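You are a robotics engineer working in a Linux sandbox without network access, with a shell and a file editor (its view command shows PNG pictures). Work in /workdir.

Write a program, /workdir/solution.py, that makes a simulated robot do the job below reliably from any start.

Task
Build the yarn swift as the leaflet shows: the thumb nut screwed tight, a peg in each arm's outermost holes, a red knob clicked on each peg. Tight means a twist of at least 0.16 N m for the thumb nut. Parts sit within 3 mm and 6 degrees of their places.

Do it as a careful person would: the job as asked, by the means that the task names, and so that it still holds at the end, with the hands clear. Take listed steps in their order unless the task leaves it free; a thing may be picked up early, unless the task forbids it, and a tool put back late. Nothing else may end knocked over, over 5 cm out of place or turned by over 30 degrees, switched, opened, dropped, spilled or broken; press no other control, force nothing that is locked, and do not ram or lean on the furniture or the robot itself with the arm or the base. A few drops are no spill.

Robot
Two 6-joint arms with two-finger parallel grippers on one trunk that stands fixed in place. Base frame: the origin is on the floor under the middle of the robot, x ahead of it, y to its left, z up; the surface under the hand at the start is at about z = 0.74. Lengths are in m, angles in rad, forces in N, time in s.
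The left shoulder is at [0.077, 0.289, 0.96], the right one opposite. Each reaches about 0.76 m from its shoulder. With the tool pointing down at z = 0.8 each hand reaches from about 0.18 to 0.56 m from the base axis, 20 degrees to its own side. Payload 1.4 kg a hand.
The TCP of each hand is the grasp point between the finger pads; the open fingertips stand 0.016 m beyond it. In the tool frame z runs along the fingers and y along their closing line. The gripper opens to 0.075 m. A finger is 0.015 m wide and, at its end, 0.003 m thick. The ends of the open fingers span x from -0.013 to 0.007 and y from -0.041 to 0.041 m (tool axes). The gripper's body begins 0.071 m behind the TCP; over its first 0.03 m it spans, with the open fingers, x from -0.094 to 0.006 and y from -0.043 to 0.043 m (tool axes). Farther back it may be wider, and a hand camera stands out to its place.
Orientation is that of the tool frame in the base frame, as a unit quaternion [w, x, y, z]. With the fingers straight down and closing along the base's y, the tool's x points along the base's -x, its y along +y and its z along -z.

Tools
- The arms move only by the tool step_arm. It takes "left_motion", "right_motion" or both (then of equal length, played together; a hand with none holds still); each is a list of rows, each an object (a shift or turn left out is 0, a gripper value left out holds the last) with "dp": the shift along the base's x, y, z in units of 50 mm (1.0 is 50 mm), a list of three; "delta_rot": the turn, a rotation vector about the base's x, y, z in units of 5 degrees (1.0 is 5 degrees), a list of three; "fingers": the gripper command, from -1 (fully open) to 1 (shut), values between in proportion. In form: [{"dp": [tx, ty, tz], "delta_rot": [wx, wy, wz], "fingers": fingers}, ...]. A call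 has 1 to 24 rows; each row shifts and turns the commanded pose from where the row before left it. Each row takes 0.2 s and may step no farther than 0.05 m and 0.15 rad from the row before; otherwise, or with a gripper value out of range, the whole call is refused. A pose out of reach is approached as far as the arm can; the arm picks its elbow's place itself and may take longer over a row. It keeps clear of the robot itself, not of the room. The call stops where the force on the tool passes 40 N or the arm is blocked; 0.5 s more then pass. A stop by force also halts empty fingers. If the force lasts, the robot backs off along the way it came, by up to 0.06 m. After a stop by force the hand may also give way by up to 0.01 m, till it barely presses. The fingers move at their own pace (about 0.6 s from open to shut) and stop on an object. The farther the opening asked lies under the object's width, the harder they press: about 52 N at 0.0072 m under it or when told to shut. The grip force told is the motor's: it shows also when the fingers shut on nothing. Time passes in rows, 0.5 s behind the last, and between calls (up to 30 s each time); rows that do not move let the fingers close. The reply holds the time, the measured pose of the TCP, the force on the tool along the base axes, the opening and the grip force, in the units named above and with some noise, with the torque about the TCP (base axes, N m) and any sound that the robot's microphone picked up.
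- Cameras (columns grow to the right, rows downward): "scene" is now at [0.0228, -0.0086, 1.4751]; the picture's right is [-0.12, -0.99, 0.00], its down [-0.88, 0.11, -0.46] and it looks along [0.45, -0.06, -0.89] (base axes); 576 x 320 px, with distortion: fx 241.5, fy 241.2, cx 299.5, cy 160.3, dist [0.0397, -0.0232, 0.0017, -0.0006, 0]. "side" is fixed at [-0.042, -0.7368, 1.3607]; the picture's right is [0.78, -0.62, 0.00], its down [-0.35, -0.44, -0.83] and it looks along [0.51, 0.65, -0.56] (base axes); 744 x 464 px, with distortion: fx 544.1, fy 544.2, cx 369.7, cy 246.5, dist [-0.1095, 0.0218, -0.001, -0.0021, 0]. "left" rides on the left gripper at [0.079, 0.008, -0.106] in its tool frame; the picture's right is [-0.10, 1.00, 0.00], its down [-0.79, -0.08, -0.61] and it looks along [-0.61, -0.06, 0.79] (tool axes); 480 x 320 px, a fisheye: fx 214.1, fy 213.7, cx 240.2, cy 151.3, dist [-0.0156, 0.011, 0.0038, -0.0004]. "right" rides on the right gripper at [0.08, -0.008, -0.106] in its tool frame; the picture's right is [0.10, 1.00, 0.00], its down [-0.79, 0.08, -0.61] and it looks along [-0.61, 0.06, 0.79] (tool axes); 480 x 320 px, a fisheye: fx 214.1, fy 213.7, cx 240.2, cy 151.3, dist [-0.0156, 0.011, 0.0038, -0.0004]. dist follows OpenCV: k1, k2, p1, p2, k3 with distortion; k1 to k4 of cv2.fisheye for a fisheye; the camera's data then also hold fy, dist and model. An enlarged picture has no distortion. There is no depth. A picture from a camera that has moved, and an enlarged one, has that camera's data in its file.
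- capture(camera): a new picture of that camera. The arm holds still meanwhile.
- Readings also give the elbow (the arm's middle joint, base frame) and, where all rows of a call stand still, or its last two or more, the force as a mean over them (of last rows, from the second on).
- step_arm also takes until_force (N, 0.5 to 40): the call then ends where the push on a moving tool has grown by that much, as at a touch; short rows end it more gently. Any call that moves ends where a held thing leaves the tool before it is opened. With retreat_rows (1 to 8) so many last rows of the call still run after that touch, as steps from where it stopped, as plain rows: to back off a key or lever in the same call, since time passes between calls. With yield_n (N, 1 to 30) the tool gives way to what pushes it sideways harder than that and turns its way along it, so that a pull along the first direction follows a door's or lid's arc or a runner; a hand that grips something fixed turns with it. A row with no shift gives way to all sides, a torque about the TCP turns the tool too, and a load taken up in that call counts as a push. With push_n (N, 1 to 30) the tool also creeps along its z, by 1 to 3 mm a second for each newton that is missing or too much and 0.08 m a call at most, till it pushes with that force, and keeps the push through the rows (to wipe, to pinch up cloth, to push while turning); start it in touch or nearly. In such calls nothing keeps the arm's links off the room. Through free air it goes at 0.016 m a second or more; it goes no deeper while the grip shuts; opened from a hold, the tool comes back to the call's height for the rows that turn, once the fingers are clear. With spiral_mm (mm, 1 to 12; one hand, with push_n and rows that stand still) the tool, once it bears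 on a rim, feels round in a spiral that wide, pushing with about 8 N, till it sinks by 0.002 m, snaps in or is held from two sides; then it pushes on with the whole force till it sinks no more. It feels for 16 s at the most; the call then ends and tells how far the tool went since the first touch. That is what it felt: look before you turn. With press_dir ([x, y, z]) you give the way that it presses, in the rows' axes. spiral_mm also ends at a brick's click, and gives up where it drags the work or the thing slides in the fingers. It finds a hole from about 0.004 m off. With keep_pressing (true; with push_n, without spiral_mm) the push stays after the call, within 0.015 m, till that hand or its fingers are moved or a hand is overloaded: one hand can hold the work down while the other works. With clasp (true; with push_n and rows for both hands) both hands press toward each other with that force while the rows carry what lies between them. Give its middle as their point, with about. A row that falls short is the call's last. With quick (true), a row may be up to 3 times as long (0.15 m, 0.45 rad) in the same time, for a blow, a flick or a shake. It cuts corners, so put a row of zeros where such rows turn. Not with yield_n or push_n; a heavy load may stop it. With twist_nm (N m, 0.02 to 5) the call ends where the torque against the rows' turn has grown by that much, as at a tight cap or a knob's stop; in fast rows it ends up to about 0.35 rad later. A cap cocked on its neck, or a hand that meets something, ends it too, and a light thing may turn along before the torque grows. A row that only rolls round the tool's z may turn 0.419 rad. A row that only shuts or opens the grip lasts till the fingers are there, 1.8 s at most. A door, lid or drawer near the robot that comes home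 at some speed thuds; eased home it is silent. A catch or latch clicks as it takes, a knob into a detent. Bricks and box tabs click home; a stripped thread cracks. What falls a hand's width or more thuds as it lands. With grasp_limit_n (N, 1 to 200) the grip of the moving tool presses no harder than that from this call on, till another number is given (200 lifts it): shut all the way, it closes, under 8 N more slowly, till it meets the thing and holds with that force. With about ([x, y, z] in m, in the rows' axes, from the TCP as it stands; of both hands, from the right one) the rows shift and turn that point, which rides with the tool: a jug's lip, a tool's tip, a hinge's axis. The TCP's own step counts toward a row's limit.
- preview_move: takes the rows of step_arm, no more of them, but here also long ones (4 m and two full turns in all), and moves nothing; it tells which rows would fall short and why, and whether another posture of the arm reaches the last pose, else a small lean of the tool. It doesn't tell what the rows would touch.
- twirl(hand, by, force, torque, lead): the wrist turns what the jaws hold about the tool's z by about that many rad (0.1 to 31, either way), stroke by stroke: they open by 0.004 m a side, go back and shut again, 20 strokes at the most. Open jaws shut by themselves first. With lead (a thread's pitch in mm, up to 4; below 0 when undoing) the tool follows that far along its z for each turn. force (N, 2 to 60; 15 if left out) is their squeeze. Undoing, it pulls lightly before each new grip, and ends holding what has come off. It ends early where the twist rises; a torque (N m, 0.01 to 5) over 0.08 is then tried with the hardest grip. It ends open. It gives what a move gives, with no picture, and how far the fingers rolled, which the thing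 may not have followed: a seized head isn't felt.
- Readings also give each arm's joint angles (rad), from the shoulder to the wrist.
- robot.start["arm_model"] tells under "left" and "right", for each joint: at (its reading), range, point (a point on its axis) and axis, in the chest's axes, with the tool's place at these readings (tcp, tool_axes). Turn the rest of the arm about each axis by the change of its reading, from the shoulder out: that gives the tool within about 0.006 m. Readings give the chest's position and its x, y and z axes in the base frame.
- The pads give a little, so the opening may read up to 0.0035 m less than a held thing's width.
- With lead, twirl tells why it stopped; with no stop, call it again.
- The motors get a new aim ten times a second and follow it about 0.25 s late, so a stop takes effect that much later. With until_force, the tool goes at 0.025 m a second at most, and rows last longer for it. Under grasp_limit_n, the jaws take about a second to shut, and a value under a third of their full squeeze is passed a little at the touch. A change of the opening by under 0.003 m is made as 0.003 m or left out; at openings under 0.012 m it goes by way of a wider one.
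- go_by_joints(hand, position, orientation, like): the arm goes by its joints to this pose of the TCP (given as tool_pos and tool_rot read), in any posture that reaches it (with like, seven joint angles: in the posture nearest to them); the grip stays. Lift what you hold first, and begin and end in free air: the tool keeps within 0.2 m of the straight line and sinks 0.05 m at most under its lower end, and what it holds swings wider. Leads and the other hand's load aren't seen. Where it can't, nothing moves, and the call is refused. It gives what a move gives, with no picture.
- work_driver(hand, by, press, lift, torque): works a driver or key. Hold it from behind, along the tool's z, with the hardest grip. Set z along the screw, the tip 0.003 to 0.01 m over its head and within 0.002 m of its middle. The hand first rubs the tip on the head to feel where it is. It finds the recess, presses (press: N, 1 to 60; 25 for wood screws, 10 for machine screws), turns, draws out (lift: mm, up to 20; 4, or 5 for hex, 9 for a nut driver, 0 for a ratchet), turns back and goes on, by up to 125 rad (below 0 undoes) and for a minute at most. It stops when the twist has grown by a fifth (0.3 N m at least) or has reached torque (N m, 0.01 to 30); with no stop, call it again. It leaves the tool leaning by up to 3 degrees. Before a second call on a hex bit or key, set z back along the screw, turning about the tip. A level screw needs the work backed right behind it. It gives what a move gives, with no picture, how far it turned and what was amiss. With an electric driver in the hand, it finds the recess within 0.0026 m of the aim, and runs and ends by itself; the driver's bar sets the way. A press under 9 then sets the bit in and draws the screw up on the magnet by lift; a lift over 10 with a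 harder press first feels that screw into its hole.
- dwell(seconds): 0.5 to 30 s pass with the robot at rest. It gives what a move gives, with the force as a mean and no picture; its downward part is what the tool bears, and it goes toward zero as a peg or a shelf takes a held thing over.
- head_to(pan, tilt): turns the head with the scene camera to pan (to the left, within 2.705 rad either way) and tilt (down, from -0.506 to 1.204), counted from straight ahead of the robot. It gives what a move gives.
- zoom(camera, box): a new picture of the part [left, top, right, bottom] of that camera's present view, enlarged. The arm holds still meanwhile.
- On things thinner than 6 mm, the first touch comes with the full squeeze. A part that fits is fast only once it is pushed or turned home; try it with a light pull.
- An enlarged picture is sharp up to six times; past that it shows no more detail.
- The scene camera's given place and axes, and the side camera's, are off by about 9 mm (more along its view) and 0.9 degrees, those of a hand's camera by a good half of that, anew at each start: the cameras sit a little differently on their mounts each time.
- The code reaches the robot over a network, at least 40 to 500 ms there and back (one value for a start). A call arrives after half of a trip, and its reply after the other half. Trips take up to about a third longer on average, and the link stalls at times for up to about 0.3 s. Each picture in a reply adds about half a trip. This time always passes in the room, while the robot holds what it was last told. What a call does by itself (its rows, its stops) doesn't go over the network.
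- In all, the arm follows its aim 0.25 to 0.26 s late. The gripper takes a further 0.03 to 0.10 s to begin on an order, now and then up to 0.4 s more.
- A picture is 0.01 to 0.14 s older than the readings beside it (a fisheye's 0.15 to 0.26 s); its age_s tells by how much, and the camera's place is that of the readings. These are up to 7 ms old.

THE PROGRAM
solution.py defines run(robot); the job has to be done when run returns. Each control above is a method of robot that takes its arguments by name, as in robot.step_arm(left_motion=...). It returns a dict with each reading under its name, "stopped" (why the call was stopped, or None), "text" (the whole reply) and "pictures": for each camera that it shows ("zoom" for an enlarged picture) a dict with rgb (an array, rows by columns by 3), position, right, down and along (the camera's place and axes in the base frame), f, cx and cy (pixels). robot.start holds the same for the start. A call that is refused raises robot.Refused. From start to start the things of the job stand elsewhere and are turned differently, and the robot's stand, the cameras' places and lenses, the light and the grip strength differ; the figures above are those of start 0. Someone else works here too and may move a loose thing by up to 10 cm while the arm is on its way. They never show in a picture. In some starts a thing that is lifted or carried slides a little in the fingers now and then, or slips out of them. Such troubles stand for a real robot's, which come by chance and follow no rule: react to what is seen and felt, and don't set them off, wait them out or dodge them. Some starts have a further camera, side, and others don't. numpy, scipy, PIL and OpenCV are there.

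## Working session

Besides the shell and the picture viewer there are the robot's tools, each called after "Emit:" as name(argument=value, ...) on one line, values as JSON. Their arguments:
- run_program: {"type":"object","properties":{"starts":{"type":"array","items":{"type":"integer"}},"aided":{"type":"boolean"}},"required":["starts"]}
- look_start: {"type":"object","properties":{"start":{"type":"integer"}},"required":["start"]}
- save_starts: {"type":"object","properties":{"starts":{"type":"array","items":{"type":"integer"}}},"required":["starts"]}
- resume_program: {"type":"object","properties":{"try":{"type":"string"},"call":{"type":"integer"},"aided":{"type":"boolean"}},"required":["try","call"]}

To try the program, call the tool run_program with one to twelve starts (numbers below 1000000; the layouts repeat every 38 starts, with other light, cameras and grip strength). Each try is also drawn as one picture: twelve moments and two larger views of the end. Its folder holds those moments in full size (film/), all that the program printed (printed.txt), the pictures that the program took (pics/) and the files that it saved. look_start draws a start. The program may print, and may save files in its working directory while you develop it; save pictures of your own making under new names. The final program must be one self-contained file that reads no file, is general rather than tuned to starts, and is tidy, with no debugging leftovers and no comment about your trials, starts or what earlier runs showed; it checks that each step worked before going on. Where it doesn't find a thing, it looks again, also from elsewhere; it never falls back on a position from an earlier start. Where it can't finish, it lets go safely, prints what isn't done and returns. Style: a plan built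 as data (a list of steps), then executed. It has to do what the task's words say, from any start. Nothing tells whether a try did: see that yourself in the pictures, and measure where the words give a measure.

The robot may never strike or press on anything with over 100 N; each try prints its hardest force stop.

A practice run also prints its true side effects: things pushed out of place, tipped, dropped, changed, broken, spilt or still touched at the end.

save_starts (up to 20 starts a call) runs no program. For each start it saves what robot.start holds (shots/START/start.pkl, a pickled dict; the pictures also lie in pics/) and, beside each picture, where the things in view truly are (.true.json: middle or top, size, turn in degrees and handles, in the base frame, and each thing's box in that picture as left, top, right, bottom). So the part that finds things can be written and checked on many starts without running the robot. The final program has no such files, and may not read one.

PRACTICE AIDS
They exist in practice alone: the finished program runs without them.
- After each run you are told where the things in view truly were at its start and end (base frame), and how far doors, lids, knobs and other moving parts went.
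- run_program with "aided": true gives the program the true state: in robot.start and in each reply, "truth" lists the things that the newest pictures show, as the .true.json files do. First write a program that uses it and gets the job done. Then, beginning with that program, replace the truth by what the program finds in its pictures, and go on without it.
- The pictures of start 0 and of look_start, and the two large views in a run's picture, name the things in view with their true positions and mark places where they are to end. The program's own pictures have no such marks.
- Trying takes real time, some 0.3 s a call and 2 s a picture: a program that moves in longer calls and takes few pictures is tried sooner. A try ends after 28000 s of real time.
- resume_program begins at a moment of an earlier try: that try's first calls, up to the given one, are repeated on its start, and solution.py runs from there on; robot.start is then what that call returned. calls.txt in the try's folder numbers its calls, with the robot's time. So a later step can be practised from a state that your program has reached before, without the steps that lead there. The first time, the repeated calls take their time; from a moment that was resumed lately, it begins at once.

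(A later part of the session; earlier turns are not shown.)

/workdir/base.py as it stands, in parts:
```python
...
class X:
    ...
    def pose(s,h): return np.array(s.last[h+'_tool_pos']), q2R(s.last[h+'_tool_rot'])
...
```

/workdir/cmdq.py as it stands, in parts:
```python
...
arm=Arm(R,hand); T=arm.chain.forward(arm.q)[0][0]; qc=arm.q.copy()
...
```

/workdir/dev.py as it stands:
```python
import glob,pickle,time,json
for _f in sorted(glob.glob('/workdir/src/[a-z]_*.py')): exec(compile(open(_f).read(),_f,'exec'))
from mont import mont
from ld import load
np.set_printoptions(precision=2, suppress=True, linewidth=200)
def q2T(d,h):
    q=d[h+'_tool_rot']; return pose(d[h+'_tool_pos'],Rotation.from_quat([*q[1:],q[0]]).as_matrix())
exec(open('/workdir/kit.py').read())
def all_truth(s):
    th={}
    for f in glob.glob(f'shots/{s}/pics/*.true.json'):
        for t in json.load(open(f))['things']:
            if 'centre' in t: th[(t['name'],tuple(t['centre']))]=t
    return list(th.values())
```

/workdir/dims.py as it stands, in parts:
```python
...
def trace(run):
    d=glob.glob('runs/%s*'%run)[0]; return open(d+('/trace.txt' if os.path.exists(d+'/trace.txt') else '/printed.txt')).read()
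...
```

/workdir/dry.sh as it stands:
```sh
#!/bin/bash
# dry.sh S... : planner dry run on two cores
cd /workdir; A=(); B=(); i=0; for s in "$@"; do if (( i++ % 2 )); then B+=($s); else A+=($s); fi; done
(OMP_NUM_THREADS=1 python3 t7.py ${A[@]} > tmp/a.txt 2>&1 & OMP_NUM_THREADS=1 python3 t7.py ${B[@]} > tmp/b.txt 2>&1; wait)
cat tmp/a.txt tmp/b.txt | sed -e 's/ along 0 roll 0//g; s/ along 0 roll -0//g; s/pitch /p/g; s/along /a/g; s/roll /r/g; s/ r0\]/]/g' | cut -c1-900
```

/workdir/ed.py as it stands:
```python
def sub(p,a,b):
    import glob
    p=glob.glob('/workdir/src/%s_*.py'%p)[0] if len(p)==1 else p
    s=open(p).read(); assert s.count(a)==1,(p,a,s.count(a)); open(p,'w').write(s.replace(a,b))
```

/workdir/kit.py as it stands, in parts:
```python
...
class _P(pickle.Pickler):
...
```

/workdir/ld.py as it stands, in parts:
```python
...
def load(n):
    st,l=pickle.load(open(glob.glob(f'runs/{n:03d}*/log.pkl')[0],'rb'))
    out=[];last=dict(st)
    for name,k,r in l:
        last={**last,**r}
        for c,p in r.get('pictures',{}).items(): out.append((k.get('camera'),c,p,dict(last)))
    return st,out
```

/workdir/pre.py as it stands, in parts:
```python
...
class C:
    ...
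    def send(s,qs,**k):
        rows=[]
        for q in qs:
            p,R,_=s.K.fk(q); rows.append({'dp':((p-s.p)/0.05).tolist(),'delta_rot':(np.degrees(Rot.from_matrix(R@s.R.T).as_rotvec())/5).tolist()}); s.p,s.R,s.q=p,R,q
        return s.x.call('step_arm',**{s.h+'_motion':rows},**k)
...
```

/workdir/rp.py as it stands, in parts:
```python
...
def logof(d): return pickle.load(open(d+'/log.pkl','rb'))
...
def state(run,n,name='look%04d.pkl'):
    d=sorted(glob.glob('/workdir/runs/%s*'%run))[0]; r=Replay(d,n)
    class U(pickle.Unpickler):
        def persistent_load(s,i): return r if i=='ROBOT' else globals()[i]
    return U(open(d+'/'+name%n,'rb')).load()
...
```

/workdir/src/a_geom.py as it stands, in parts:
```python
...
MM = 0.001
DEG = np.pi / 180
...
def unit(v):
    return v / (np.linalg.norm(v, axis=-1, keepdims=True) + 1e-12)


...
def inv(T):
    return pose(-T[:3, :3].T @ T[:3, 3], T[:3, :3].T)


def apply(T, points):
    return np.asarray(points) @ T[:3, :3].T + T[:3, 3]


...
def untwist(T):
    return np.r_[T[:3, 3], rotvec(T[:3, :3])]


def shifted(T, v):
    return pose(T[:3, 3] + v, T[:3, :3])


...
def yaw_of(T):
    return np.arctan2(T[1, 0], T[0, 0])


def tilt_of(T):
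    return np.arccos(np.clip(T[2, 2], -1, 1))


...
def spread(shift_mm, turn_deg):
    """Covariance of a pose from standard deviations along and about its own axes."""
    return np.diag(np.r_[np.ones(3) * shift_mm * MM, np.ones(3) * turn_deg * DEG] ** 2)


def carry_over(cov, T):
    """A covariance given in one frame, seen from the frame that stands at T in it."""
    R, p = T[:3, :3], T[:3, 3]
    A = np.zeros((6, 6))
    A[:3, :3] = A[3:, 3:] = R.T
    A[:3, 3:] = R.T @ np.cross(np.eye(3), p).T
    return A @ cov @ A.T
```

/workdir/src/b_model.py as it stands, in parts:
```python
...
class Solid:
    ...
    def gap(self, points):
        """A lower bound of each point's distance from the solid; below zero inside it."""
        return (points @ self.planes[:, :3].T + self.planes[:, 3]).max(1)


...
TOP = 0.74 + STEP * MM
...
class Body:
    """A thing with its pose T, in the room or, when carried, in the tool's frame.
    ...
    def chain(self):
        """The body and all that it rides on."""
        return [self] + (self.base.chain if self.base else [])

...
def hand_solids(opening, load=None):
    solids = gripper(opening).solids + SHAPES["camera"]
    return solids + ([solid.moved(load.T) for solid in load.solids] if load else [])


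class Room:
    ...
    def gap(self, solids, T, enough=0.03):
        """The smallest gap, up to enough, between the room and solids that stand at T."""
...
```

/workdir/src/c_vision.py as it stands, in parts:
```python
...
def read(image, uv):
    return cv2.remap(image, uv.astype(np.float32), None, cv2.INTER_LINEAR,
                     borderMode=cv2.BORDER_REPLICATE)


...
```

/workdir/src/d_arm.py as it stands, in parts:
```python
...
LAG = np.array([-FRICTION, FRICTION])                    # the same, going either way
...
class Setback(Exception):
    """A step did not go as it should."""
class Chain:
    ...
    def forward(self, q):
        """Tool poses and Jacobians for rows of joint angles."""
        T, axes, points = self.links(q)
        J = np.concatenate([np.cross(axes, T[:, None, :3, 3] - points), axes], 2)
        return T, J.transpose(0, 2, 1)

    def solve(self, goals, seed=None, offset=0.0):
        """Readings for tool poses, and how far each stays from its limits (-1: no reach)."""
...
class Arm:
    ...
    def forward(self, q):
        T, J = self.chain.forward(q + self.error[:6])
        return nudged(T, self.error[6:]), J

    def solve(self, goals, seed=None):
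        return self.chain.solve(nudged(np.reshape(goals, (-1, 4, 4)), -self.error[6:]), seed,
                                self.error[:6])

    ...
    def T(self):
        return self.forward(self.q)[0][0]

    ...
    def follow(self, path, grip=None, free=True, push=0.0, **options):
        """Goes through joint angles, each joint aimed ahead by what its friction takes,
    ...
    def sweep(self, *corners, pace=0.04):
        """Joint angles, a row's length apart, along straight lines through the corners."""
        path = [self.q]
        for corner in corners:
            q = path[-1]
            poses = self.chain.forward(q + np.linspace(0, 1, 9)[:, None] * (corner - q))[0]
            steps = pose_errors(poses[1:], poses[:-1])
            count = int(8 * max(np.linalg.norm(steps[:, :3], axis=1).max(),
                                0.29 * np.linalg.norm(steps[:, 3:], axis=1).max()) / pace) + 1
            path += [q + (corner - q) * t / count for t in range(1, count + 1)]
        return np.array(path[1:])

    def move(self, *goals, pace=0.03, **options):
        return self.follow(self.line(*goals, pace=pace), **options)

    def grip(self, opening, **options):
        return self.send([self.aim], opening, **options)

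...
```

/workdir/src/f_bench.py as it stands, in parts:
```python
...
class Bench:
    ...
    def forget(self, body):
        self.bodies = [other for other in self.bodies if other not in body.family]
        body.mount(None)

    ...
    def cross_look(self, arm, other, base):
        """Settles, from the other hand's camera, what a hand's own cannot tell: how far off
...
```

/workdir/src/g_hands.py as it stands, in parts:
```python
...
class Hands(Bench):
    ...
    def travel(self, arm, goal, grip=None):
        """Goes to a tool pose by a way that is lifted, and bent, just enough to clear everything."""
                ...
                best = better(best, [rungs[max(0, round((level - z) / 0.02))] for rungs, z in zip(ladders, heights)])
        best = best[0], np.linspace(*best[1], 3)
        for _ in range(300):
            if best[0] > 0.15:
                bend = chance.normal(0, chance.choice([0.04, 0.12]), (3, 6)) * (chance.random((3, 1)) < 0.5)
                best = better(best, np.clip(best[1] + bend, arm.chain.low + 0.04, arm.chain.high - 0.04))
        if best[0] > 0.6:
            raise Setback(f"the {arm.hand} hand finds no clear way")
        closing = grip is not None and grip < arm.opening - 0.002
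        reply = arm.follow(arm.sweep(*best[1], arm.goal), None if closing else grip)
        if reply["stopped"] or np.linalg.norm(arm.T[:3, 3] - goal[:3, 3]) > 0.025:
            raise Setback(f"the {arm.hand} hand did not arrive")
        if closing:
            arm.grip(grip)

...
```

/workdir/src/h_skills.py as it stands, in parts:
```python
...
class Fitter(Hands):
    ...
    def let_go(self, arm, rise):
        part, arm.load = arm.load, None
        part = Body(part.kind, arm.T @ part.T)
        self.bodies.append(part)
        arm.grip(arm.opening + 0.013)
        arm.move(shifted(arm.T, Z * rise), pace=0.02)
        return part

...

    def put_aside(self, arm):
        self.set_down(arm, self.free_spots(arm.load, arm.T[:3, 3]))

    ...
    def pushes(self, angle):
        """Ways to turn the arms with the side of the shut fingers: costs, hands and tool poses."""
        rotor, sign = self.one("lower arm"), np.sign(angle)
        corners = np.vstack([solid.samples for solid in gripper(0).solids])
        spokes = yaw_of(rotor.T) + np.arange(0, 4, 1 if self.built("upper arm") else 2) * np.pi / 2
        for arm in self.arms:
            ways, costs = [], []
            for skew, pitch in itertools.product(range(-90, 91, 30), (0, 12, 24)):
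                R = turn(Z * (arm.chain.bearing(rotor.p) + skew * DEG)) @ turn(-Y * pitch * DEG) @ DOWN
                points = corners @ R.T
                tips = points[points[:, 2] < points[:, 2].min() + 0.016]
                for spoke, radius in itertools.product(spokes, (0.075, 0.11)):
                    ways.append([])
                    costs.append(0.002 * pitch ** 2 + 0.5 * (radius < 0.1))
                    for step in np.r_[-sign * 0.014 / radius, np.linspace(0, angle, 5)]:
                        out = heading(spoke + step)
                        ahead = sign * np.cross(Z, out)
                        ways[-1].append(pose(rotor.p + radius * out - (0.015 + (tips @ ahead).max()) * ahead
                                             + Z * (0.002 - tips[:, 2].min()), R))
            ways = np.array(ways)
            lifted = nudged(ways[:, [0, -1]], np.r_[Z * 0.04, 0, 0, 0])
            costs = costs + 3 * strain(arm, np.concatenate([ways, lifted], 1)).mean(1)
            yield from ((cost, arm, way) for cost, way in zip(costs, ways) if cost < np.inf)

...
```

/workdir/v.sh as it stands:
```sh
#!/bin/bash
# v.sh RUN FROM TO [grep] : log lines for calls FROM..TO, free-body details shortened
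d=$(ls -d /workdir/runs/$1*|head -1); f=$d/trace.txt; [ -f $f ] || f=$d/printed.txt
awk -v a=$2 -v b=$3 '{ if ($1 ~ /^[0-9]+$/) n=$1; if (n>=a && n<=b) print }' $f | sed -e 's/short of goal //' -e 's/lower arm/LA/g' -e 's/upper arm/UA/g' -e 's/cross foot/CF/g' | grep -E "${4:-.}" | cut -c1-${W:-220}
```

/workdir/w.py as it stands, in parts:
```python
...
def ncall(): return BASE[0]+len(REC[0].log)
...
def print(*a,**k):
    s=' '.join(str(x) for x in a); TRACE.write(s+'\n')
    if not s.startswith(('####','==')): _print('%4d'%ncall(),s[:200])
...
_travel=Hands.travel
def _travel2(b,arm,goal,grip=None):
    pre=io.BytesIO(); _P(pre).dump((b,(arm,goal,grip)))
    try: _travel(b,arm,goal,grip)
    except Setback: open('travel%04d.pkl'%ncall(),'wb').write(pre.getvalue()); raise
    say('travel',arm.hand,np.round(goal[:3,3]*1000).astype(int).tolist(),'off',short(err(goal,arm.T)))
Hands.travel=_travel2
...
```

```bash
cd /workdir && python3 - <<'E'
from ed import sub
sub('f','''        twin = Body(part.kind, arm.T @ part.T, np.outer(ray, ray) * (4 * MM) ** 2 + spread(4 * long * X, 0)
                    + carry_over(spread(0.5, [0.5, 4, 0.5]), pose(R=part.T[:3, :3])))
''','''        twin = Body(part.kind, arm.T @ part.T, np.outer(ray, ray) * (4 * MM) ** 2
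                    + carry_over(spread(0.5, [0.5, 4, 0.5]), pose(R=part.T[:3, :3])))
        if long and abs(unit((inv(twin.T) @ other.T @ other.mount)[:2, 3])[1]) > 0.7:
            twin.cov += spread(4 * X, 0)                  # seen broadside, it shows how far along it is
''')
E
cat > t48.py <<'E'
exec(open('rp.py').read())
for run,ns in (('044_start10',(44,)),('044_start19',(86,191)),('044_start16',(46,156,188)),('044_start14',(45,196))):
    for n in ns:
        b,(arm,other,base)=state(run,n,'cross%04d.pkl')
        old=arm.load.T.copy(); side=unit((inv(arm.T@old)@other.T@other.mount)[:2,3])
        b.cross_look(arm,other,base)
        print(run,n,arm.load.kind,side.round(2),untwist(inv(old)@arm.load.T)*np.r_[[1000]*3,[57.3]*3])
E
python3 t48.py
```

```text
044_start10 44 cross foot [-1.  -0.1] [ 0.06  1.02 -1.07 -0.18 -1.26  0.11]
044_start19 86 cross foot [0.99 0.1 ] [ 0.12 -0.79 -0.02  0.16  0.42 -0.08]
044_start19 191 lower arm [ 0.59 -0.81] [ 0.51  0.05  0.2  -0.14  0.42 -0.05]
044_start16 46 cross foot [ 0.5  -0.86] [-0.19 -0.21 -0.91 -0.2  -0.12  0.03]
044_start16 156 lower arm [ 0.86 -0.51] [ 1.61  0.02 -0.74 -0.23  0.19  0.01]
044_start16 188 upper arm [-0.05  1.  ] [-0.83 -0.02 -0.53  0.46 -0.24 -0.12]
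044_start14 45 cross foot [0.58 0.81] [-0.25  0.13  1.79  0.24  0.38 -0.07]
044_start14 196 upper arm [0.29 0.96] [ 0.05 -0.03  0.61 -0.02  0.53 -0.11]
```

```bash
cd /workdir && W=190 ./v.sh 044_start16 126 156 | head -50; cat > t49.py <<'E'
exec(open('rp.py').read())
run,n='044_start16',143
b,(arm,goal,grip)=state(run,n,'travel%04d.pkl')
start,log=logof('/workdir/runs/'+run)
for k in range(n-4,n+1):
    name,kw,r=log[k-1]
    print(k,name,len(kw.get('left_motion',[])),r.get('left_tool_pos'),r.get('left_force'),r.get('left_joint angles'),[x for x in r if not x.startswith(('left_','right_','chest','head','time','text','pic','stopp'))])
print('goal',goal[:3,3],arm.solve(goal)[0],'from',arm.T[:3,3],arm.q)
for x in b.bodies: print(x.kind,(x.p*1000).round(),round(yaw_of(x.T)/DEG))
E
python3 t49.py
```

```text
 126   soft  [0.8 0.1 0 0.3 -0.4 0.1] F [0.5 0 2.9] tz -0.01 open 0.0325
 127   soft  [0.6 -0.8 -6.7 -0.1 -0.3 -0.1] F [0 -1.4 8.3] tz -0.02 open 0.0325
 127   -> slide_down True
 127  let_go right 0.050
 128   grip 0.045 ->0.0456
 131  look [1.1 -0.3 -1.1 0 0.2 0.1] board 0.91 | foot [0.7 -1.5 0 0 0 0] 0.86/138 
#### done: put the washer on the bolt 33 calls
== checkpoint real 296s call 131
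 131 take <c17.9 left LA@[623, 128, 749] pitch 33 along -25 roll 14 tilt 0>
 132  travel right [260, -370, 1010] off [-2.0 -0.8 -7.7 0.5 1.4 -0.5]
 134  grip 0.046 ->0.0459
 134  travel left [608, 185, 814] off [-3.7 0.5 -6.6 -0.1 1.0 0.2]
 134  inspect left LA@[623, 128, 749]
 136   look [0.7 -1.9 3.5 0.2 0.9 -0.3] board 0.96 | LA [-0.2 -0.1 0 0 0 0] 1.00/338 
 140  trim 3 x [-2.6 -0.6 -8.8 -0.1 0.5 -0.5] -> [-0.7 0.3 -0.8 0.2 0.9 -0.3] left 0.6
 141  grip 0.000 ->0.0307
 141  forget LA@[622, 128, 749]
 142  -> take True
 142 insert left foot@[458, -114, 749] 
put the arm with its notch up on the bolt: the left hand did not arrive
 143 recover
 144  soft  [0 -0.9 0.7 0 0 0.1] F [4.3 -3.1 -1.1] tz -0.01 open 0.0295
 145  soft  [0.6 -2.1 -0.6 0 -0.2 -0.1] F [-0.3 -1.2 -4.0] tz 0.04 open 0.0295
== checkpoint real 335s call 145
 146 travel left [360, 300, 1000] off [-0.3 -2.2 -4.6 -0.8 1.1 0.3]
#### done: find the parts 4 calls
== checkpoint real 341s call 149
 149 insert left foot@[448, -126, 749] 
 150  travel left [440, -96, 885] off [4.8 3.5 2.6 -0.1 -0.6 0.4]
 150  watcher left 
 151   travel right [430, -390, 1010] off [2.4 -1.4 7.9 -0.4 -1.0 -0.1]
 152   look [-2.7 1.9 0.5 0 -0.2 0.3] board 0.83
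 152  line_up left foot@[448, -126, 749]  0.032 right 0
 154   look [1.0 3.0 -1.7 0.1 -0.8 -0.1] board 0.98 | LA [1.9 0.2 -1.1 0.2 1.4 -0.1] 0.93/244  | foot [-0.1 0 0 0 0 0] 0.99/148 
 156   cross [1.8 0 -0.6 -0.2 0.2 0] 0.92/265  base 0.93/99  
139 step_arm 3 [0.6249, 0.1688, 0.7744] [1.2, -0.4, 1.9] [0.134, 1.21, 0.0, 0.801, 0.831, 0.998, -1.401] ["left joints allow a turn about the tool's z of"]
140 step_arm 3 [0.6234, 0.1689, 0.7702] [2.0, 1.1, 1.0] [0.136, 1.206, 0.0, 0.824, 0.812, 0.998, -1.401] ["left joints allow a turn about the tool's z of"]
141 step_arm 1 [0.6232, 0.1693, 0.7717] [-0.5, 1.4, 4.0] [0.134, 1.204, 0.0, 0.822, 0.817, 0.997, -1.401] ["left joints allow a turn about the tool's z of"]
142 step_arm 5 [0.6134, 0.1704, 0.7832] [2.1, -1.1, -5.2] [0.134, 1.199, 0.0, 0.775, 0.92, 0.995, -1.401] ["left joints allow a turn about the tool's z of"]
143 step_arm 14 [0.4284, -0.0606, 0.8575] [0.4, 0.1, -3.7] [0.757, 0.766, 0.0, 1.278, 0.639, 1.513, -0.01] ["left joints allow a turn about the tool's z of"]
goal [ 0.44 -0.09  0.89] [[ 0.76  0.76  1.22  0.64  1.51 -0.01]] from [0.61 0.16 0.79] [ 0.14  1.2   0.78  0.92  1.   -1.4 ]
board [482. -87. 749.] 0
upper arm [ 622. -302.  749.] 90
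peg [ 537. -410.  752.] 0
peg [ 537. -365.  752.] 0
peg [ 536. -454.  752.] 0
peg [ 537. -320.  752.] 0
knob [ 362. -477.  749.] -125
knob [ 541. -501.  747.] 0
knob [ 492. -386.  749.] -121
knob [349. -81. 749.] 104
nut [348.  15. 749.] 36
foot [ 458. -114.  749.] 45
cross foot [ 458. -114.  749.] -45
spacer [ 458. -114.  767.] 30
washer [ 458. -114.  801.] 30
```

```bash
cd /workdir && cat >> t49.py <<'E'
print('lag at travel',(arm.lag*1000).round(), 'aim-q',((arm.aim-arm.q)*1000).round(), arm.adrift)
b2,(a2,*_)=state(run,136)
print('lag at 136',(a2.lag*1000).round(),'aim-q',((a2.aim-a2.q)*1000).round(),a2.q)
for k in range(133,139):
    name,kw,r=log[k-1]
    print(k,name,len(kw.get('left_motion',[])),r.get('left_tool_pos'),r.get('left_force'),r.get('left_joint angles'))
print(log[141][2]['text'][:900])
print(arm.chain.low,arm.chain.high)
E
python3 t49.py | tail -32; cat cmdq.py | head -30
```

```text
lag at 136 [[ -4. -25.  -7. -13. -15. -14.]
 [  5.  16.  16.  13.  14.  22.]] aim-q [ -5.  16.  -1. -15. -16. -13.] [ 0.09  1.13  0.77  0.99  0.99 -1.47]
133 step_arm 14 [0.6168, 0.1925, 0.8211] [-4.4, -0.4, 0.6] [0.094, 1.127, 0.0, 0.77, 0.993, 0.988, -1.466]
134 step_arm 1 [0.617, 0.1925, 0.8211] [-4.9, 0.4, 0.8] [0.094, 1.127, 0.0, 0.77, 0.993, 0.988, -1.466]
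135 capture 0 None None None
136 zoom 0 None None None
137 step_arm 6 [0.6254, 0.1697, 0.7783] [-7.3, 1.0, 1.2] [0.136, 1.218, 0.0, 0.766, 0.864, 1.004, -1.401]
138 step_arm 3 [0.6261, 0.1693, 0.7782] [2.4, 0.2, 1.2] [0.136, 1.211, 0.0, 0.782, 0.848, 1.002, -1.401]
time_s: 222.8
left_tool_pos: [0.6134, 0.1704, 0.7832]
left_tool_rot: [0.262, 0.686, 0.661, -0.156]
left_force: [2.1, -1.1, -5.2]
left_mean force: [1.28, 0.18, -4.33]
left_torque: [0.01, -0.05, -0.04]
left_opening: 0.0295
left_gripper_force: 55.4
left_joint angles: [0.134, 1.199, 0.0, 0.775, 0.92, 0.995, -1.401]
left_elbow: [0.3239, 0.2638, 1.056]
right_tool_pos: [0.2654, -0.3696, 1.0171]
right_tool_rot: [0.069, 0.161, 0.985, 0.0]
right_force: [3.1, 0.2, -0.4]
right_mean force: [2.26, -0.76, 0.43]
right_torque: [0.06, -0.04, 0.08]
right_opening: 0.0456
right_gripper_force: 0.1
right_joint angles: [-0.342, -0.157, 0.0, 1.806, 1.354, 1.546, -0.016]
right_elbow: [0.04, -0.2929, 1.2209]
left joints allow a turn about the tool's z of: [0.524, -0.349]
chest position: [-0.0, -0.0001, 0.9599]
chest axes: [[1.0, 0.0, 0.0], [0.0, 1.0, 0.0], [0.0, 0.0, 1.0]]
head pan, tilt: [-0.052, 1.002]
[-2.58 -0.2   0.34 -1.54  0.03 -2.06] [3.02 2.06 3.05 1.54 3.11 2.06]
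from rp import *
np.set_printoptions(precision=3,suppress=True,linewidth=170)
run,hand,a,bb=sys.argv[1],sys.argv[2],int(sys.argv[3]),int(sys.argv[4])
st,log=logof(sorted(glob.glob('/workdir/runs/%s*'%run))[0])
class R: start=st
for p in st['pictures'].values():
    if p['rgb'].ndim<3: p['rgb']=cv2.imdecode(p['rgb'],1)
arm=Arm(R,hand); T=arm.chain.forward(arm.q)[0][0]; qc=arm.q.copy()
for n,(name,k,r) in enumerate(log,1):
    if name!='step_arm' or hand+'_motion' not in k: continue
    for row in k[hand+'_motion']:
        T=nudged(T,np.r_[np.array(row['dp'])*.05,np.array(row['delta_rot'])*5*DEG])
        qc=arm.chain.solve(T,qc)[0][0]
    q0=arm.q; arm.note(r)
    odd=[x for x in r if 'hand ' in x or (x=='stopped' and r[x])]
    if a<=n<=bb or odd: print(n,len(k[hand+'_motion']),'q',arm.q,'dq',np.round((arm.q-q0)*1000).astype(int),'aim-q',np.round((qc-arm.q)*1000).astype(int),odd or '')
```

```bash
cd /workdir && python3 t49.py | grep "lag at travel" -A1; sed -i '/^for p in st/,+1d' cmdq.py; sed -i "s/^arm=Arm(R,hand)/for p in st['pictures'].values():\n    if np.ndim(p['rgb'])<3: p['rgb']=np.zeros((320,480,3),np.uint8)\narm=Arm(R,hand)/" cmdq.py; python3 cmdq.py 044_start16 left 133 151
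```

```text
lag at travel [[ -4. -45.  -6. -25. -18. -17.]
 [  7.  13.  33.   6.  10.  17.]] aim-q [  1. -58.  -9.   4.  -4.  -2.] False
133 14 q [ 0.094  1.127  0.769  0.993  0.988 -1.467] dq [ -27 1078 -816 -321 -277 -695] aim-q [ -5  18  -4 -13 -16 -14] 
134 1 q [ 0.094  1.129  0.766  0.994  0.988 -1.467] dq [ 0  2 -3  2  0  0] aim-q [ -5  16  -1 -15 -16 -13] 
137 6 q [ 0.135  1.218  0.765  0.864  1.003 -1.402] dq [  42   89    0 -130   15   65] aim-q [  5  26  -2 -15   9  14] 
138 3 q [ 0.136  1.212  0.78   0.848  1.003 -1.402] dq [  0  -6  15 -16   0   0] aim-q [  6   7  36 -28  -3   0] 
139 3 q [ 0.136  1.209  0.803  0.828  1.    -1.401] dq [  0  -3  22 -20  -3   1] aim-q [  1   4  41 -29 -18  -1] 
140 3 q [ 0.136  1.207  0.824  0.811  0.998 -1.403] dq [  0  -2  21 -17  -2  -2] aim-q [  2   3  35 -22  -1   2] 
141 1 q [ 0.135  1.205  0.822  0.816  0.997 -1.401] dq [-1 -2 -2  5 -1  2] aim-q [  3   5  37 -27   0   0] 
142 5 q [ 0.135  1.198  0.777  0.918  0.997 -1.399] dq [  1  -7 -45 102   1   2] aim-q [  1 -58  -9   4  -4  -2] 
143 14 q [ 0.758  0.767  1.274  0.643  1.514 -0.012] dq [ 622 -431  497 -275  517 1387] aim-q [  6 -50 -24 -32   8  14] 
144 3 q [ 0.756  0.766  1.28   0.639  1.514 -0.015] dq [-1 -2  6 -4 -1 -3] aim-q [  3 -17  -7 -10  -4   2] 
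145 4 q [ 0.753  0.737  1.245  0.703  1.51  -0.015] dq [ -3 -28 -34  64  -4   0] aim-q [  5 -42 -23   3  -1  -1] 
146 16 q [-0.047  0.329  1.355  1.492  1.528 -0.05 ] dq [-800 -408  110  789   18  -35] aim-q [ -5 -32  12   7  -5 -14] 
150 17 q [ 0.715  0.859  1.046  0.798  1.214 -0.513] dq [ 762  530 -309 -694 -315 -463] aim-q [ -3  11 -14 -32 -18 -18] 
```

```bash
cd /workdir && cat > t50.py <<'E'
exec(open('rp.py').read())
np.set_printoptions(precision=3,suppress=True,linewidth=170)
run,n='044_start16',143
b,(arm,goal,grip)=state(run,n,'travel%04d.pkl')
def fol(path,*a,**k):
    room=b.room(arm=arm); solids=hand_solids(arm.opening,arm.load)
    for q in path: T=arm.forward(q)[0][0]; print(q,T[:3,3],'%.3f'%room.gap(solids,T,0.05),'bar tilt %.0f'%(tilt_of(T@arm.load.T)/DEG))
    raise SystemExit
arm.follow=fol
b.travel(arm,goal,grip)
E
python3 t50.py
```

```text
[ 0.135  1.177  0.686  1.025  0.998 -1.397] [0.61  0.16  0.819] 0.034 bar tilt 12
[ 0.136  1.157  0.595  1.132  0.998 -1.396] [0.609 0.16  0.853] 0.050 bar tilt 12
[ 0.136  1.136  0.505  1.239  0.998 -1.394] [0.605 0.16  0.886] 0.050 bar tilt 12
[ 0.213  1.089  0.594  1.164  1.062 -1.222] [0.593 0.126 0.884] 0.050 bar tilt 10
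[ 0.291  1.043  0.683  1.088  1.127 -1.049] [0.578 0.092 0.884] 0.050 bar tilt 8
[ 0.369  0.996  0.772  1.013  1.191 -0.877] [0.56  0.059 0.883] 0.050 bar tilt 7
[ 0.446  0.949  0.861  0.938  1.255 -0.704] [0.54  0.026 0.883] 0.050 bar tilt 7
[ 0.524  0.903  0.95   0.862  1.32  -0.532] [ 0.517 -0.006  0.883] 0.050 bar tilt 6
[ 0.602  0.856  1.039  0.787  1.384 -0.359] [ 0.492 -0.036  0.884] 0.045 bar tilt 4
[ 0.679  0.81   1.128  0.711  1.448 -0.187] [ 0.465 -0.065  0.885] 0.019 bar tilt 3
[ 0.757  0.763  1.217  0.636  1.513 -0.014] [ 0.436 -0.092  0.885] 0.021 bar tilt 0
[ 0.757  0.763  1.217  0.636  1.513 -0.014] [ 0.436 -0.092  0.885] 0.021 bar tilt 0
```

```bash
cd /workdir && cat > t51.py <<'E'
import glob,re,numpy as np
rows=[]
for f in sorted(glob.glob('runs/04*/trace.txt')+glob.glob('runs/039*/trace.txt')):
    for l in open(f):
        m=re.search(r'^\s*(\d+)\s+travel (\w+) \[([^]]*)\] off \[([^]]*)\]',l)
        if m: rows.append((f[5:16],int(m[1]),m[2],m[3],[float(x) for x in m[4].split()]))
        if 'did not arrive' in l: print(f,l.strip())
E=np.array([r[4] for r in rows]); print(len(rows),'z pct',np.percentile(E[:,2],[0,1,5,50,95,99,100]))
for r in sorted(rows,key=lambda r:-np.linalg.norm(r[4][:3]))[:14]: print(r)
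E
python3 t51.py
```

```text
runs/039_start11/trace.txt push peg 4 into an outermost hole: the right hand did not arrive
runs/039_start5/trace.txt find the parts: the right hand did not arrive
runs/040_start16/trace.txt push peg 4 into an outermost hole: the right hand did not arrive
runs/040_start19/trace.txt push peg 1 into an outermost hole: the left hand did not arrive
runs/044_start16/trace.txt put the arm with its notch up on the bolt: the left hand did not arrive
1587 z pct [-14.   -7.6  -4.9   0.2   5.4   8.1  17. ]
('040_start16', 155, 'left', '420, -80, 887', [5.0, -10.0, 17.0, -2.0, -2.0, -0.0])
('039_start5/', 728, 'right', '351, -438, 818', [5.0, -6.0, 16.0, 2.0, 1.0, 1.0])
('040_start9/', 707, 'right', '260, -370, 1010', [17.0, -0.0, 1.0, 1.0, -2.0, 1.0])
('040_start19', 407, 'right', '260, -370, 1010', [-1.0, 1.0, -14.0, 1.0, 2.0, 0.0])
('040_start9/', 418, 'right', '301, 86, 907', [-1.0, -1.0, -14.0, -1.0, 1.0, -0.0])
('040_start10', 653, 'right', '362, -65, 866', [-8.7, -5.5, -9.1, -1.4, 1.7, -0.1])
('040_start10', 142, 'left', '455, -50, 889', [9.2, 4.2, 9.1, -0.5, -1.1, 1.1])
('039_start4/', 140, 'left', '371, -103, 882', [6.0, -2.0, 12.0, -1.0, -1.0, 0.0])
('039_start10', 23, 'left', '393, -26, 799', [7.9, -4.3, 9.0, -1.2, -1.5, 0.3])
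('044_start16', 625, 'right', '525, -120, 866', [4.8, -8.7, 7.8, 0.0, -0.4, -1.2])
('040_start16', 143, 'right', '260, -370, 1010', [-4.0, 4.0, -11.0, 1.0, 3.0, 0.0])
('040_start16', 798, 'right', '370, -403, 800', [11.0, 4.0, 4.0, 1.0, -4.0, -1.0])
('039_start9/', 95, 'left', '372, 150, 820', [9.4, -5.5, 5.7, -0.9, -1.7, -0.1])
('044_start14', 642, 'right', '368, 97, 939', [7.6, -7.3, -5.6, -0.7, -0.1, -1.0])
```

```bash
cd /workdir && W=130 ./v.sh 044_start10 126 290 'take|insert|set_down|put_aside|recover|slide_down (T|F)|:|let_go|inspect' | head -40; cat runs/044_start10/printed.txt | cut -c1-150 | tail -12
```

```text
 128   -> slide_down False
lap the CF over the foot: the CF does not go in
 129 recover
#### done: find the parts 5 calls
 136 insert left foot@[434, -37, 749] 
 161   -> slide_down False
 199   -> slide_down False
 238   -> slide_down True
 238  let_go left 0.093
#### done: lap the CF over the foot 106 calls
 242 take <c2.4 left spacer@[477, 302, 749] pitch 20 along 0 roll 0 tilt 0>
 244  inspect left spacer@[477, 302, 749]
 250  -> take True
 250 insert left foot@[433, -34, 749] 
 280   -> slide_down True
 280  let_go left 0.084
#### done: put the spacer on the bolt 42 calls
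 284 take <c0.9 left washer@[465, 154, 757] pitch 20 along 0 roll 0 tilt 0>
 286  inspect left washer@[465, 154, 757]
  70 the cross foot did not go in; once more
  87 the cross foot did not go in; once more
 104 the cross foot did not go in; once more
 128 the cross foot did not go in; once more
 129 lap the cross foot over the foot: the cross foot does not go in
 161 the cross foot did not go in; once more
 199 the cross foot did not go in; once more
 870 The yarn swift is built.
 870 total calls 870 real 2203s cpu 122 {'head_to': 1, 'step_arm': 1795, 'capture': 102, 'zoom': 173}
```

```bash
cd /workdir && cat src/e_find.py && sed -n 1,264p src/b_model.py | sed -n 130,264p
```

```text
# --------------------------------------------------------------------------- finding the parts

CELL = 2 * MM                                             # the grid of a view from above
GRID = np.mgrid[-0.22:0.24:CELL, -0.5:0.5:CELL, 0:1].transpose(1, 2, 3, 0)[:, :, 0]
BARS = ("foot", "cross foot", "lower arm", "upper arm")
ALIKE = (BARS, ("washer",), ("peg",), ("knob",), ("spacer", "nut"))
TOPPLED = pose(R=turn(Y * np.pi / 2))


def on_top(T, shift=4.0, yaw=3.0):
    """How the pose of a thing on a level top may differ from T."""
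    yaw *= 4 if abs(T[2, 2]) < 0.5 else 1
    return carry_over(spread([shift, shift, 0.02], [0.01, 0.01, yaw]), pose(R=T[:3, :3]))


def rests(kind, x, y, yaw, toppled):
    """Poses, in the board's frame, in which a loose part can lie with its middle over a point."""
    radius, height = extent(kind)
    out = np.r_[[x, y] - np.clip([x, y], *MAT.T * MM), 0]
    off, centred = np.linalg.norm(out), pose(-Z * height / 2)
    held = [T for T in FIXTURES.get(kind, []) if np.hypot(*(T[:2, 3] - (x, y))) < 0.012]
    if held or kind == "peg" and toppled != 1:
        return held
    if toppled == 1:
        return [flat(x, y, radius - STEP * MM * (off > 0), yaw) @ TOPPLED @ centred]
    poses = [flat(x, y, 0, yaw)] * bool(off < 0.004 or kind in BARS and off < radius)
    poses += [flat(x, y, -STEP * MM, yaw)] * bool(off > radius - 0.004)
    if 0 < off < radius + 0.004 and kind not in BARS:
        leans = np.arange(10, 37) * DEG
        beyond = (STEP * MM / np.sin(leans) - radius) * np.cos(leans)
        k = np.abs(beyond + height / 2 * np.sin(leans) - off).argmin()
        z = height / 2 * np.cos(leans[k]) - beyond[k] * np.tan(leans[k])
        poses.append(pose((x, y, z), turn(np.cross(Z, unit(out)) * leans[k])) @ centred)
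    return [T @ upended(kind) for T in poses] if toppled else poses


def favour(tones, stuff, behind):
    """How much more like a stuff colours are than like what else would show there."""
    misfits = [np.min([np.linalg.norm((tones - looks[k]) * [1, 1, 0.6], axis=-1) for looks in PALETTE], 0)
               for k in (behind, stuff)]
    return np.subtract(*np.minimum(misfits, 0.45)) * (behind != STUFF.index("unknown"))


def find_board(sight):
    """The pose of the board that best covers the green in the first view."""
    view, cell = sight.views[0], 4 * MM
    grid = np.mgrid[0:0.9:cell, -0.8:0.8:cell, TOP:TOP + 1].transpose(1, 2, 3, 0)[:, :, 0]
    uv = view.project(apply(inv(sight.C), grid))
    green = (read(view.green, uv) - 0.02) * view.shows(uv)
    plan = np.mgrid[-0.32:0.321:cell, -0.48:0.481:cell, 0:1].transpose(1, 2, 3, 0)[:, :, 0]
    best = (0.2, None)
    for yaw in np.arange(-20, 21) * DEG:
        xy = (plan @ turn(Z * yaw))[..., :2] / MM
        on_mat, on_rack = (((xy > part[:, 0]) & (xy < part[:, 1])).all(-1) for part in (MAT, RACK))
        score = cv2.filter2D(green, -1, (on_mat - 2.0 * on_rack) / on_mat.sum(),
                             borderType=cv2.BORDER_CONSTANT)
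        if score.max() > best[0]:
            best = (score.max(), flat(*grid[np.unravel_index(score.argmax(), score.shape)], yaw))
    return best[1]


class Search:
    """Looks for parts in what a sight shows beyond the bodies that are known, other than
    where phantoms turned out not to be."""

    def __init__(self, sight, bodies, phantoms=()):
        self.sight, self.bodies, self.board, self.phantoms = sight, list(bodies), bodies[0], phantoms

    def spots(self, kind, lying, count):
        """The places and yaws where a part's top view best matches the pictures."""
        radius, height = extent(kind)
        stance = pose(Z * radius) @ TOPPLED @ pose(-Z * height / 2) if lying else pose()
        half = 0.19 if kind in BARS else 0.05
        plan = np.mgrid[-half:half + 1e-6:CELL, -half:half + 1e-6:CELL, -3:-2].reshape(3, -1).T
        depth, stuffs, _ = cast([(Body(kind, pose()), pose(-3 * Z) @ stance)], unit(plan))
        P = apply(inv(self.sight.C) @ self.board.T,
                  GRID + Z * (3 - np.median(depth[np.isfinite(depth)])))
        depth, behind, _ = (a.reshape(P.shape[:2]) for a in cast(
            self.sight.place(self.bodies), unit(P.reshape(-1, 3))))
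        tones, seen = np.zeros(P.shape, np.float32), np.zeros(P.shape[:2], bool)
        for view in self.sight.views:
            uv = view.project(P)
            shown = view.shows(uv) & (P[..., 2] > 0.02)
            tones[shown], seen[shown] = read(view.tones, uv)[shown], True
        seen &= depth > np.linalg.norm(P, axis=-1) - 0.004
        side = int(np.sqrt(len(plan)))
        layers = [(favour(tones, stuff, behind) * seen,
                   np.float32(stuffs == stuff).reshape(side, side) * (3 if STUFF[stuff] == "hole" else 1))
                  for stuff in set(stuffs) - {STUFF.index("unknown")}]
        yaws = (np.arange(0, 180, 3) if kind in BARS else np.arange(0, 360, 15) if lying else [0])
        scores = np.zeros((len(yaws), *seen.shape), np.float32)
        for score, yaw in zip(scores, yaws):
            spin = cv2.getRotationMatrix2D((side // 2, side // 2), float(yaw), 1)
            for gain, mask in layers:
                score += cv2.filter2D(gain, -1, cv2.warpAffine(mask, spin, (side, side)),
                                      borderType=cv2.BORDER_CONSTANT)
        score, found = scores.max(0), []
        for _ in range(count):
            k = np.unravel_index(score.argmax(), score.shape)
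            yaw = yaws[scores[(slice(None), *k)].argmax()] * DEG
            found.append((*GRID[k][:2], yaw, lying))
            away = np.abs((GRID - GRID[k]) @ turn(Z * yaw))
            score[(away[..., 0] < (half if kind in BARS else 1.5 * radius)) & (away[..., 1] < 1.5 * radius)] = -np.inf
        return found

    def gain(self, body):
        """By how much the colours are better explained with the body: summed over its
        area in square mm, and on average."""
        M = self.sight.frame(body) @ body.T
        corners = apply(M, np.vstack([solid.corners for solid in body.solids]))
        view = max(self.sight.views, key=lambda v: v.f[0] * v.shows(v.project(corners)).mean() ** 3)
        low, high = (np.clip(f(view.project(corners), 0), 0, view.size) for f in (np.min, np.max))
        step = max(1, np.sqrt(np.prod(high - low) / 8000))
        uv = np.mgrid[low[0]:high[0] + 1:step, low[1]:high[1] + 1:step].reshape(2, -1).T
        uv = uv[view.shows(uv, 0)]
        if len(uv) < 20:
            return 0.0, 0.0
        rays = view.rays(uv)
        depth, stuff, _ = cast([(body, M)], rays)
        far, behind, _ = cast(self.sight.place([b for b in self.bodies if b is not body]), rays)
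        tones = read(view.tones, uv[None])[0]
        shown = depth < far - 0.001
        gains = favour(tones, stuff, behind)[shown]
        return gains @ (step * depth[shown] / view.f[0] / MM) ** 2, gains.sum() / max(len(gains), 20)

    def trial(self, kind, T):
        """A part fitted to the pictures from a pose in the board's frame."""
        T = self.board.T @ T
        body = Body(kind, T, on_top(T))
        self.sight.fit(self.bodies + [body], [body], (6, 4, 3), camera=False, only=[body])
        body.total, body.mean = self.gain(body)
        body.merit = body.total * (0.3 + body.support) * (0.75 if tilt_of(T) > 1 else 1)
        return body

    def resettle(self, body, thorough=False):
        """The best of the ways in which a part can rest about where it seems to be."""
        for thorough in (thorough, False):
            T = inv(self.board.T) @ body.T
            x, y, _ = apply(inv(self.board.T), body.middle)
            yaw = np.arctan2(T[1, 2], T[0, 2])
            yaws = range(0, 360, 30) if thorough else (0, 180) * (body.toppled == 1)
            ways = [(yaw, 0)] + [(yaw + more * DEG, 1) for more in yaws]
            ways += [(yaw, 2)] * (body.kind in ("nut", "knob") and (thorough or body.toppled == 2))
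            poses = [rest for way in ways for rest in rests(body.kind, x, y, *way)]
            body = max([self.trial(body.kind, T) for T in poses], key=lambda b: b.merit, default=body)
        return body

    def find(self, kinds, sure=0.55):
        """As many of these kinds of parts as the pictures show with that much support."""
        known = len(self.bodies)
        for group in ALIKE:
            wanted = [kind for kind in kinds if kind in group]
            self.accept([self.trial(kind, T) for kind in set(wanted)
                         for T in FIXTURES.get(kind, [])], wanted, sure)
            while wanted and self.accept(self.trials(wanted), wanted, sure):
                pass
        return self.bodies[known:]

    def trials(self, wanted):
        found = []
        for kind in sorted(set(wanted)):
            for lying in [False] * (kind != "peg") + [True] * (kind not in BARS + ("washer",)):
                found += [self.trial(kind, T) for spot in self.spots(kind, lying, len(wanted) + 2)
                          for T in rests(kind, *spot)]
        return [b if b.kind in BARS else self.resettle(b) for b in found if b.merit > 15]

    def accept(self, trials, wanted, sure):
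        count = len(wanted)
        for body in sorted(trials, key=lambda b: -b.merit):
            if (body.kind in wanted and body.support > sure
                    and not any(other.kind == body.kind and np.linalg.norm(other.middle - body.middle) < 0.015
                                for other in self.phantoms)
                    and self.gain(body)[0] > max(0.7 * body.total, 15)):
                wanted.remove(body.kind)
                self.bodies.append(body)
        return len(wanted) < count
            lathe([(6.85, 15), (6.85, 82)], "dark", sides=24),
            lathe([(3, 82), (3, 88), (2.3, 89)], "dark", sides=16)],
    "knob": [lathe([(11.4, 0), (12, 1), (12, 10), (11.6, 12), (10, 16), (6.5, 19), (2, 20)],
                   "red", sides=24)],
    "gripper": [box((-94, 10), (-50, 50), (-100, -63), "finger", edges=False),
                lathe([(36, -210), (36, -100)], "finger", x=-44, sides=12, edges=False)],
    "camera": [box((66, 104), (-22, 22), (-134, -95), "finger", edges=False),
               box((-10, 66), (-14, 14), (-136, -106), "finger", edges=False)],
    "backdrop": [Solid([(x, y, z) for x, z in ((178, -9), (328, 251), (380, -9)) for y in (-235, 235)],
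                       "unknown", edges=False),                                         # leaflet
                 box((-400, 600), (620, 700), (-9, 600), "unknown", edges=False),       # wall
                 box((-400, 180), (572, 700), (130, 185), "unknown", edges=False)],     # window sill
    "screen": [box((-900, 900), (-900, 900), (30, 40), "light", edges=False)],      # behind the fingers
    "platform": [box((-80, 157), (-432, 432), (805, 865), "unknown", edges=False)],
    "trunk": [box((-80, 110), (-355, 355), (865, 1300), "unknown", edges=False)],
}
SHADED = {"peg": [lathe([(6.9, 82.0), (6.9, 82.05)], "shade", sides=24)]}      # while under the hand
FINGERS = {side: finger(side) for side in (1, -1)}


def extent(kind):
    """Half the width, and the height, of a kind of part."""
    return np.vstack([solid.corners for solid in SHAPES[kind]]).max(0)[1:]


def upended(kind):
    return turned(pose(), X * np.pi, Z * extent(kind)[1] / 2)


class Body:
    """A thing with its pose T, in the room or, when carried, in the tool's frame.

    A part that is built in rides on its base and moves with it; home is its place there,
    or in the hand.
    """

    def __init__(self, kind, T, cov=None, carried=False):
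        self.kind, self.T, self.cov, self.carried = kind, T, cov, carried
        self.solids = list(SHAPES[kind])
        self.base, self.home, self.riders = None, None, []
        self.support, self.seen, self.tries, self.slack = 0.0, 0, 0, 1.0

    @property
    def p(self):
        return self.T[:3, 3]

    @property
    def seat(self):
        return self.T if self.base is None else inv(self.base.T) @ self.T

    @property
    def middle(self):
        return apply(self.T, Z * extent(self.kind)[1] / 2)

    @property
    def askew(self):
        return tilt_of(self.T) > 3 * DEG

    @property
    def toppled(self):
        """0 if it stands, 1 if it lies on its side, 2 if it is upside down."""
        return round(tilt_of(self.T) / (90 * DEG))

    @property
    def expected(self):
        return self.seat if self.home is None else spun_like(self.home, self.seat)

    @property
    def chain(self):
        """The body and all that it rides on."""
        return [self] + (self.base.chain if self.base else [])

    @property
    def family(self):
        return [self] + [body for rider in self.riders for body in rider.family]

    def place(self, T):
        seats = [rider.seat for rider in self.riders]
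        self.T = pose(T[:3, 3], squared(T[:3, :3]))
        for rider, seat in zip(self.riders, seats):
            rider.place(self.T @ seat)

    def mount(self, base, seat=None):
        if self.base is not None:
            self.base.riders = [rider for rider in self.base.riders if rider is not self]
        self.base, self.home = base, seat
        if base is not None:
            base.riders = base.riders + [self]
            self.place(base.T @ seat)


def gripper(opening):
    hand = Body("gripper", pose(), spread(5, 0.5), carried=True)
    for side, solids in FINGERS.items():
        hand.solids += [solid.moved(pose(Y * side * opening / 2)) for solid in solids]
    return hand


def hand_solids(opening, load=None):
    solids = gripper(opening).solids + SHAPES["camera"]
    return solids + ([solid.moved(load.T) for solid in load.solids] if load else [])


class Room:
    """The solids of some bodies, to measure gaps from."""

    def __init__(self, bodies):
        self.solids = [solid.moved(body.T) for body in bodies for solid in body.solids
                       if solid.stuff != STUFF.index("hole")]
        self.centres = np.array([solid.centre for solid in self.solids])
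        self.radii = np.array([solid.radius for solid in self.solids])

    def gap(self, solids, T, enough=0.03):
        """The smallest gap, up to enough, between the room and solids that stand at T."""
        least, back = enough, inv(T)
        for mine in solids:
            centre = apply(T, mine.centre)
            apart = np.linalg.norm(self.centres - centre, axis=1) - self.radii - mine.radius
            for k in np.flatnonzero(apart < least):
                theirs = self.solids[k]
                if theirs.gap(centre[None])[0] < mine.radius + least:
                    least = min(least, theirs.gap(apply(T, mine.samples)).min(),
                                mine.gap(apply(back, theirs.samples)).min())
        return least

    def hides(self, point, eyes):
        """Whether something stands between a point and each of some eyes."""
        rays = (eyes - point).reshape(-1, 3)
        free = np.min([solid.hit(point, unit(rays)) for solid in self.solids], 0)
        return (free < np.linalg.norm(rays, axis=1)).reshape(eyes.shape[:-1])

    def wrist_gap(self, arm, q):
        """The smallest gap between the room and the motors of a wrist, over rows of joint angles."""
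        motors = arm.chain.links(q + arm.error[:6])[2][:, 3:5].reshape(-1, 3)
        return min(solid.gap(motors).min() for solid in self.solids) - 0.055
```

```bash
cd /workdir && python3 - <<'E'
from ed import sub
sub('d','''            path += [q + (corner - q) * t / count for t in range(1, count + 1)]
        return np.array(path[1:])
''','''            path += [q + (corner - q) * t / count for t in range(1, count + 1)]
        return np.array(path[1:-1] + [path[-2] + (path[-1] - path[-2]) * t for t in (0.55, 0.85, 1)])
''')
sub('d','''        """Joint angles, a row's length apart, along straight lines through the corners."""
''','''        """Joint angles, a row's length apart, along straight lines through the corners;
        the last steps are shorter, lest the arm swing past the end."""
''')
sub('g','''        closing = grip is not None and grip < arm.opening - 0.002
''','''        closing = grip is not None and grip < arm.opening - 0.002
        arm.lag = (arm.lag + LAG) / 2                     # friction differs from place to place
''')
sub('h','''    def put_aside(self, arm):
''','''    def lay_down(self, arm):
        """Lowers the part in a hand straight down till it rests on something, and lets go."""
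        lowest = min(apply(arm.T @ arm.load.T, solid.corners)[:, 2].min() for solid in arm.load.solids)
        arm.move(shifted(arm.T, Z * (TOP - lowest)), pace=0.01, free=False, until_force=10)
        self.forget(self.let_go(arm, 0.05))

    def put_aside(self, arm):
''')
sub('i','''        for arm in self.arms:
            with contextlib.suppress(Setback, self.robot.Refused):
                if arm.load is not None:
                    self.put_aside(arm)
''','''        for arm, let_go in itertools.product(self.arms, (self.put_aside, self.lay_down)):
            with contextlib.suppress(Setback, self.robot.Refused):
                if arm.load is not None:
                    let_go(arm)
''')
sub('w.py','''def _travel2(b,arm,goal,grip=None):
    pre=io.BytesIO(); _P(pre).dump((b,(arm,goal,grip)))
    try: _travel(b,arm,goal,grip)
    except Setback: open('travel%04d.pkl'%ncall(),'wb').write(pre.getvalue()); raise
''','''DROPPED=Counter(); RNG=[None]
def _travel2(b,arm,goal,grip=None):
    pre=io.BytesIO(); _P(pre).dump((b,(arm,goal,grip)))
    if RNG[0] is None: RNG[0]=np.random.default_rng(int(abs(arm.reading[:3,3].sum())*1e5)+SEED)
    kind=arm.load and arm.load.kind
    if kind and DROPPED[kind]<(2 if kind in('peg','knob') else 1) and RNG[0].random()<DROP.get(kind,0):
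        def fol(path,grip=None):
            del arm.follow; DROPPED[kind]+=1
            k=int(RNG[0].integers(1,max(2,len(path)-3))); part,arm.load=arm.load,None
            arm.follow(path[:k],free=False)
            print('DROP',kind,'at',np.round((arm.T@part.T)[:3,3]*1000).astype(int).tolist())
            arm.send([arm.aim+(path[k]-path[k-1])*t for t in (.3,.6)],arm.opening+0.012); arm.load=part; arm.grip(0)
            raise Setback('still held')
        arm.follow=fol
    try: _travel(b,arm,goal,grip)
    except Setback: vars(arm).pop('follow',None); open('travel%04d.pkl'%ncall(),'wb').write(pre.getvalue()); raise
''')
E
cat mk.py
```

```text
"""python3 mk.py -> final solution.py ; python3 mk.py w [NAME=value ...] -> with dev wrapper"""
import sys,glob
s=''.join(open(f).read() for f in sorted(glob.glob('/workdir/src/[a-z]_*.py')))
if len(sys.argv)>1:
    s+='\n\n'+open('/workdir/kit.py').read()+'\nRESUME=None;UNTIL=99;MAXCALLS=2500;MAXTRIES=9;OVERLAYS=1;STATES=1;SAVEPICS=1\n'+'\n'.join(sys.argv[2:])+'\n'+open('/workdir/w.py').read()
    if sys.argv[1]!='w': s+=open(sys.argv[1]).read()
open('/workdir/solution.py','w').write(s)
compile(s,'solution.py','exec')
```

```bash
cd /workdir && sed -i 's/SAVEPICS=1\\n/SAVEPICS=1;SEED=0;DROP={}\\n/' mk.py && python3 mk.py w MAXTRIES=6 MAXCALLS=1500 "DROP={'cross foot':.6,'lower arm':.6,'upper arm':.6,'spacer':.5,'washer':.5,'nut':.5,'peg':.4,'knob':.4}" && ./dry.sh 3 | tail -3
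```

```text
3 [ 0.48 -0.13  0.75] []
   foot[c12.8 r p8 a37] -> [-42.   0.] 75 cross foot[c6.3 l p24 a-47 r5] yaw 120 spacer[c2.4 r p20] washer[c1.4 r p28] lower arm[c16.6 l p33 a-34 r13] yaw 135 upper arm[c6.7 r p8 a28 r-14] yaw -135 nut[c4.0 l p36] stroke r 225 p0 TURN -15 peg[c2.3 r p12] peg[c2.8 r p28] peg[c3.3 r p20] peg[c3.7 r p36] knob[c2.5 r p12] knob[c3.3 r p12] knob[c4.1 r p28] TURN -90 knob[c3.7 r p20] 16s
```

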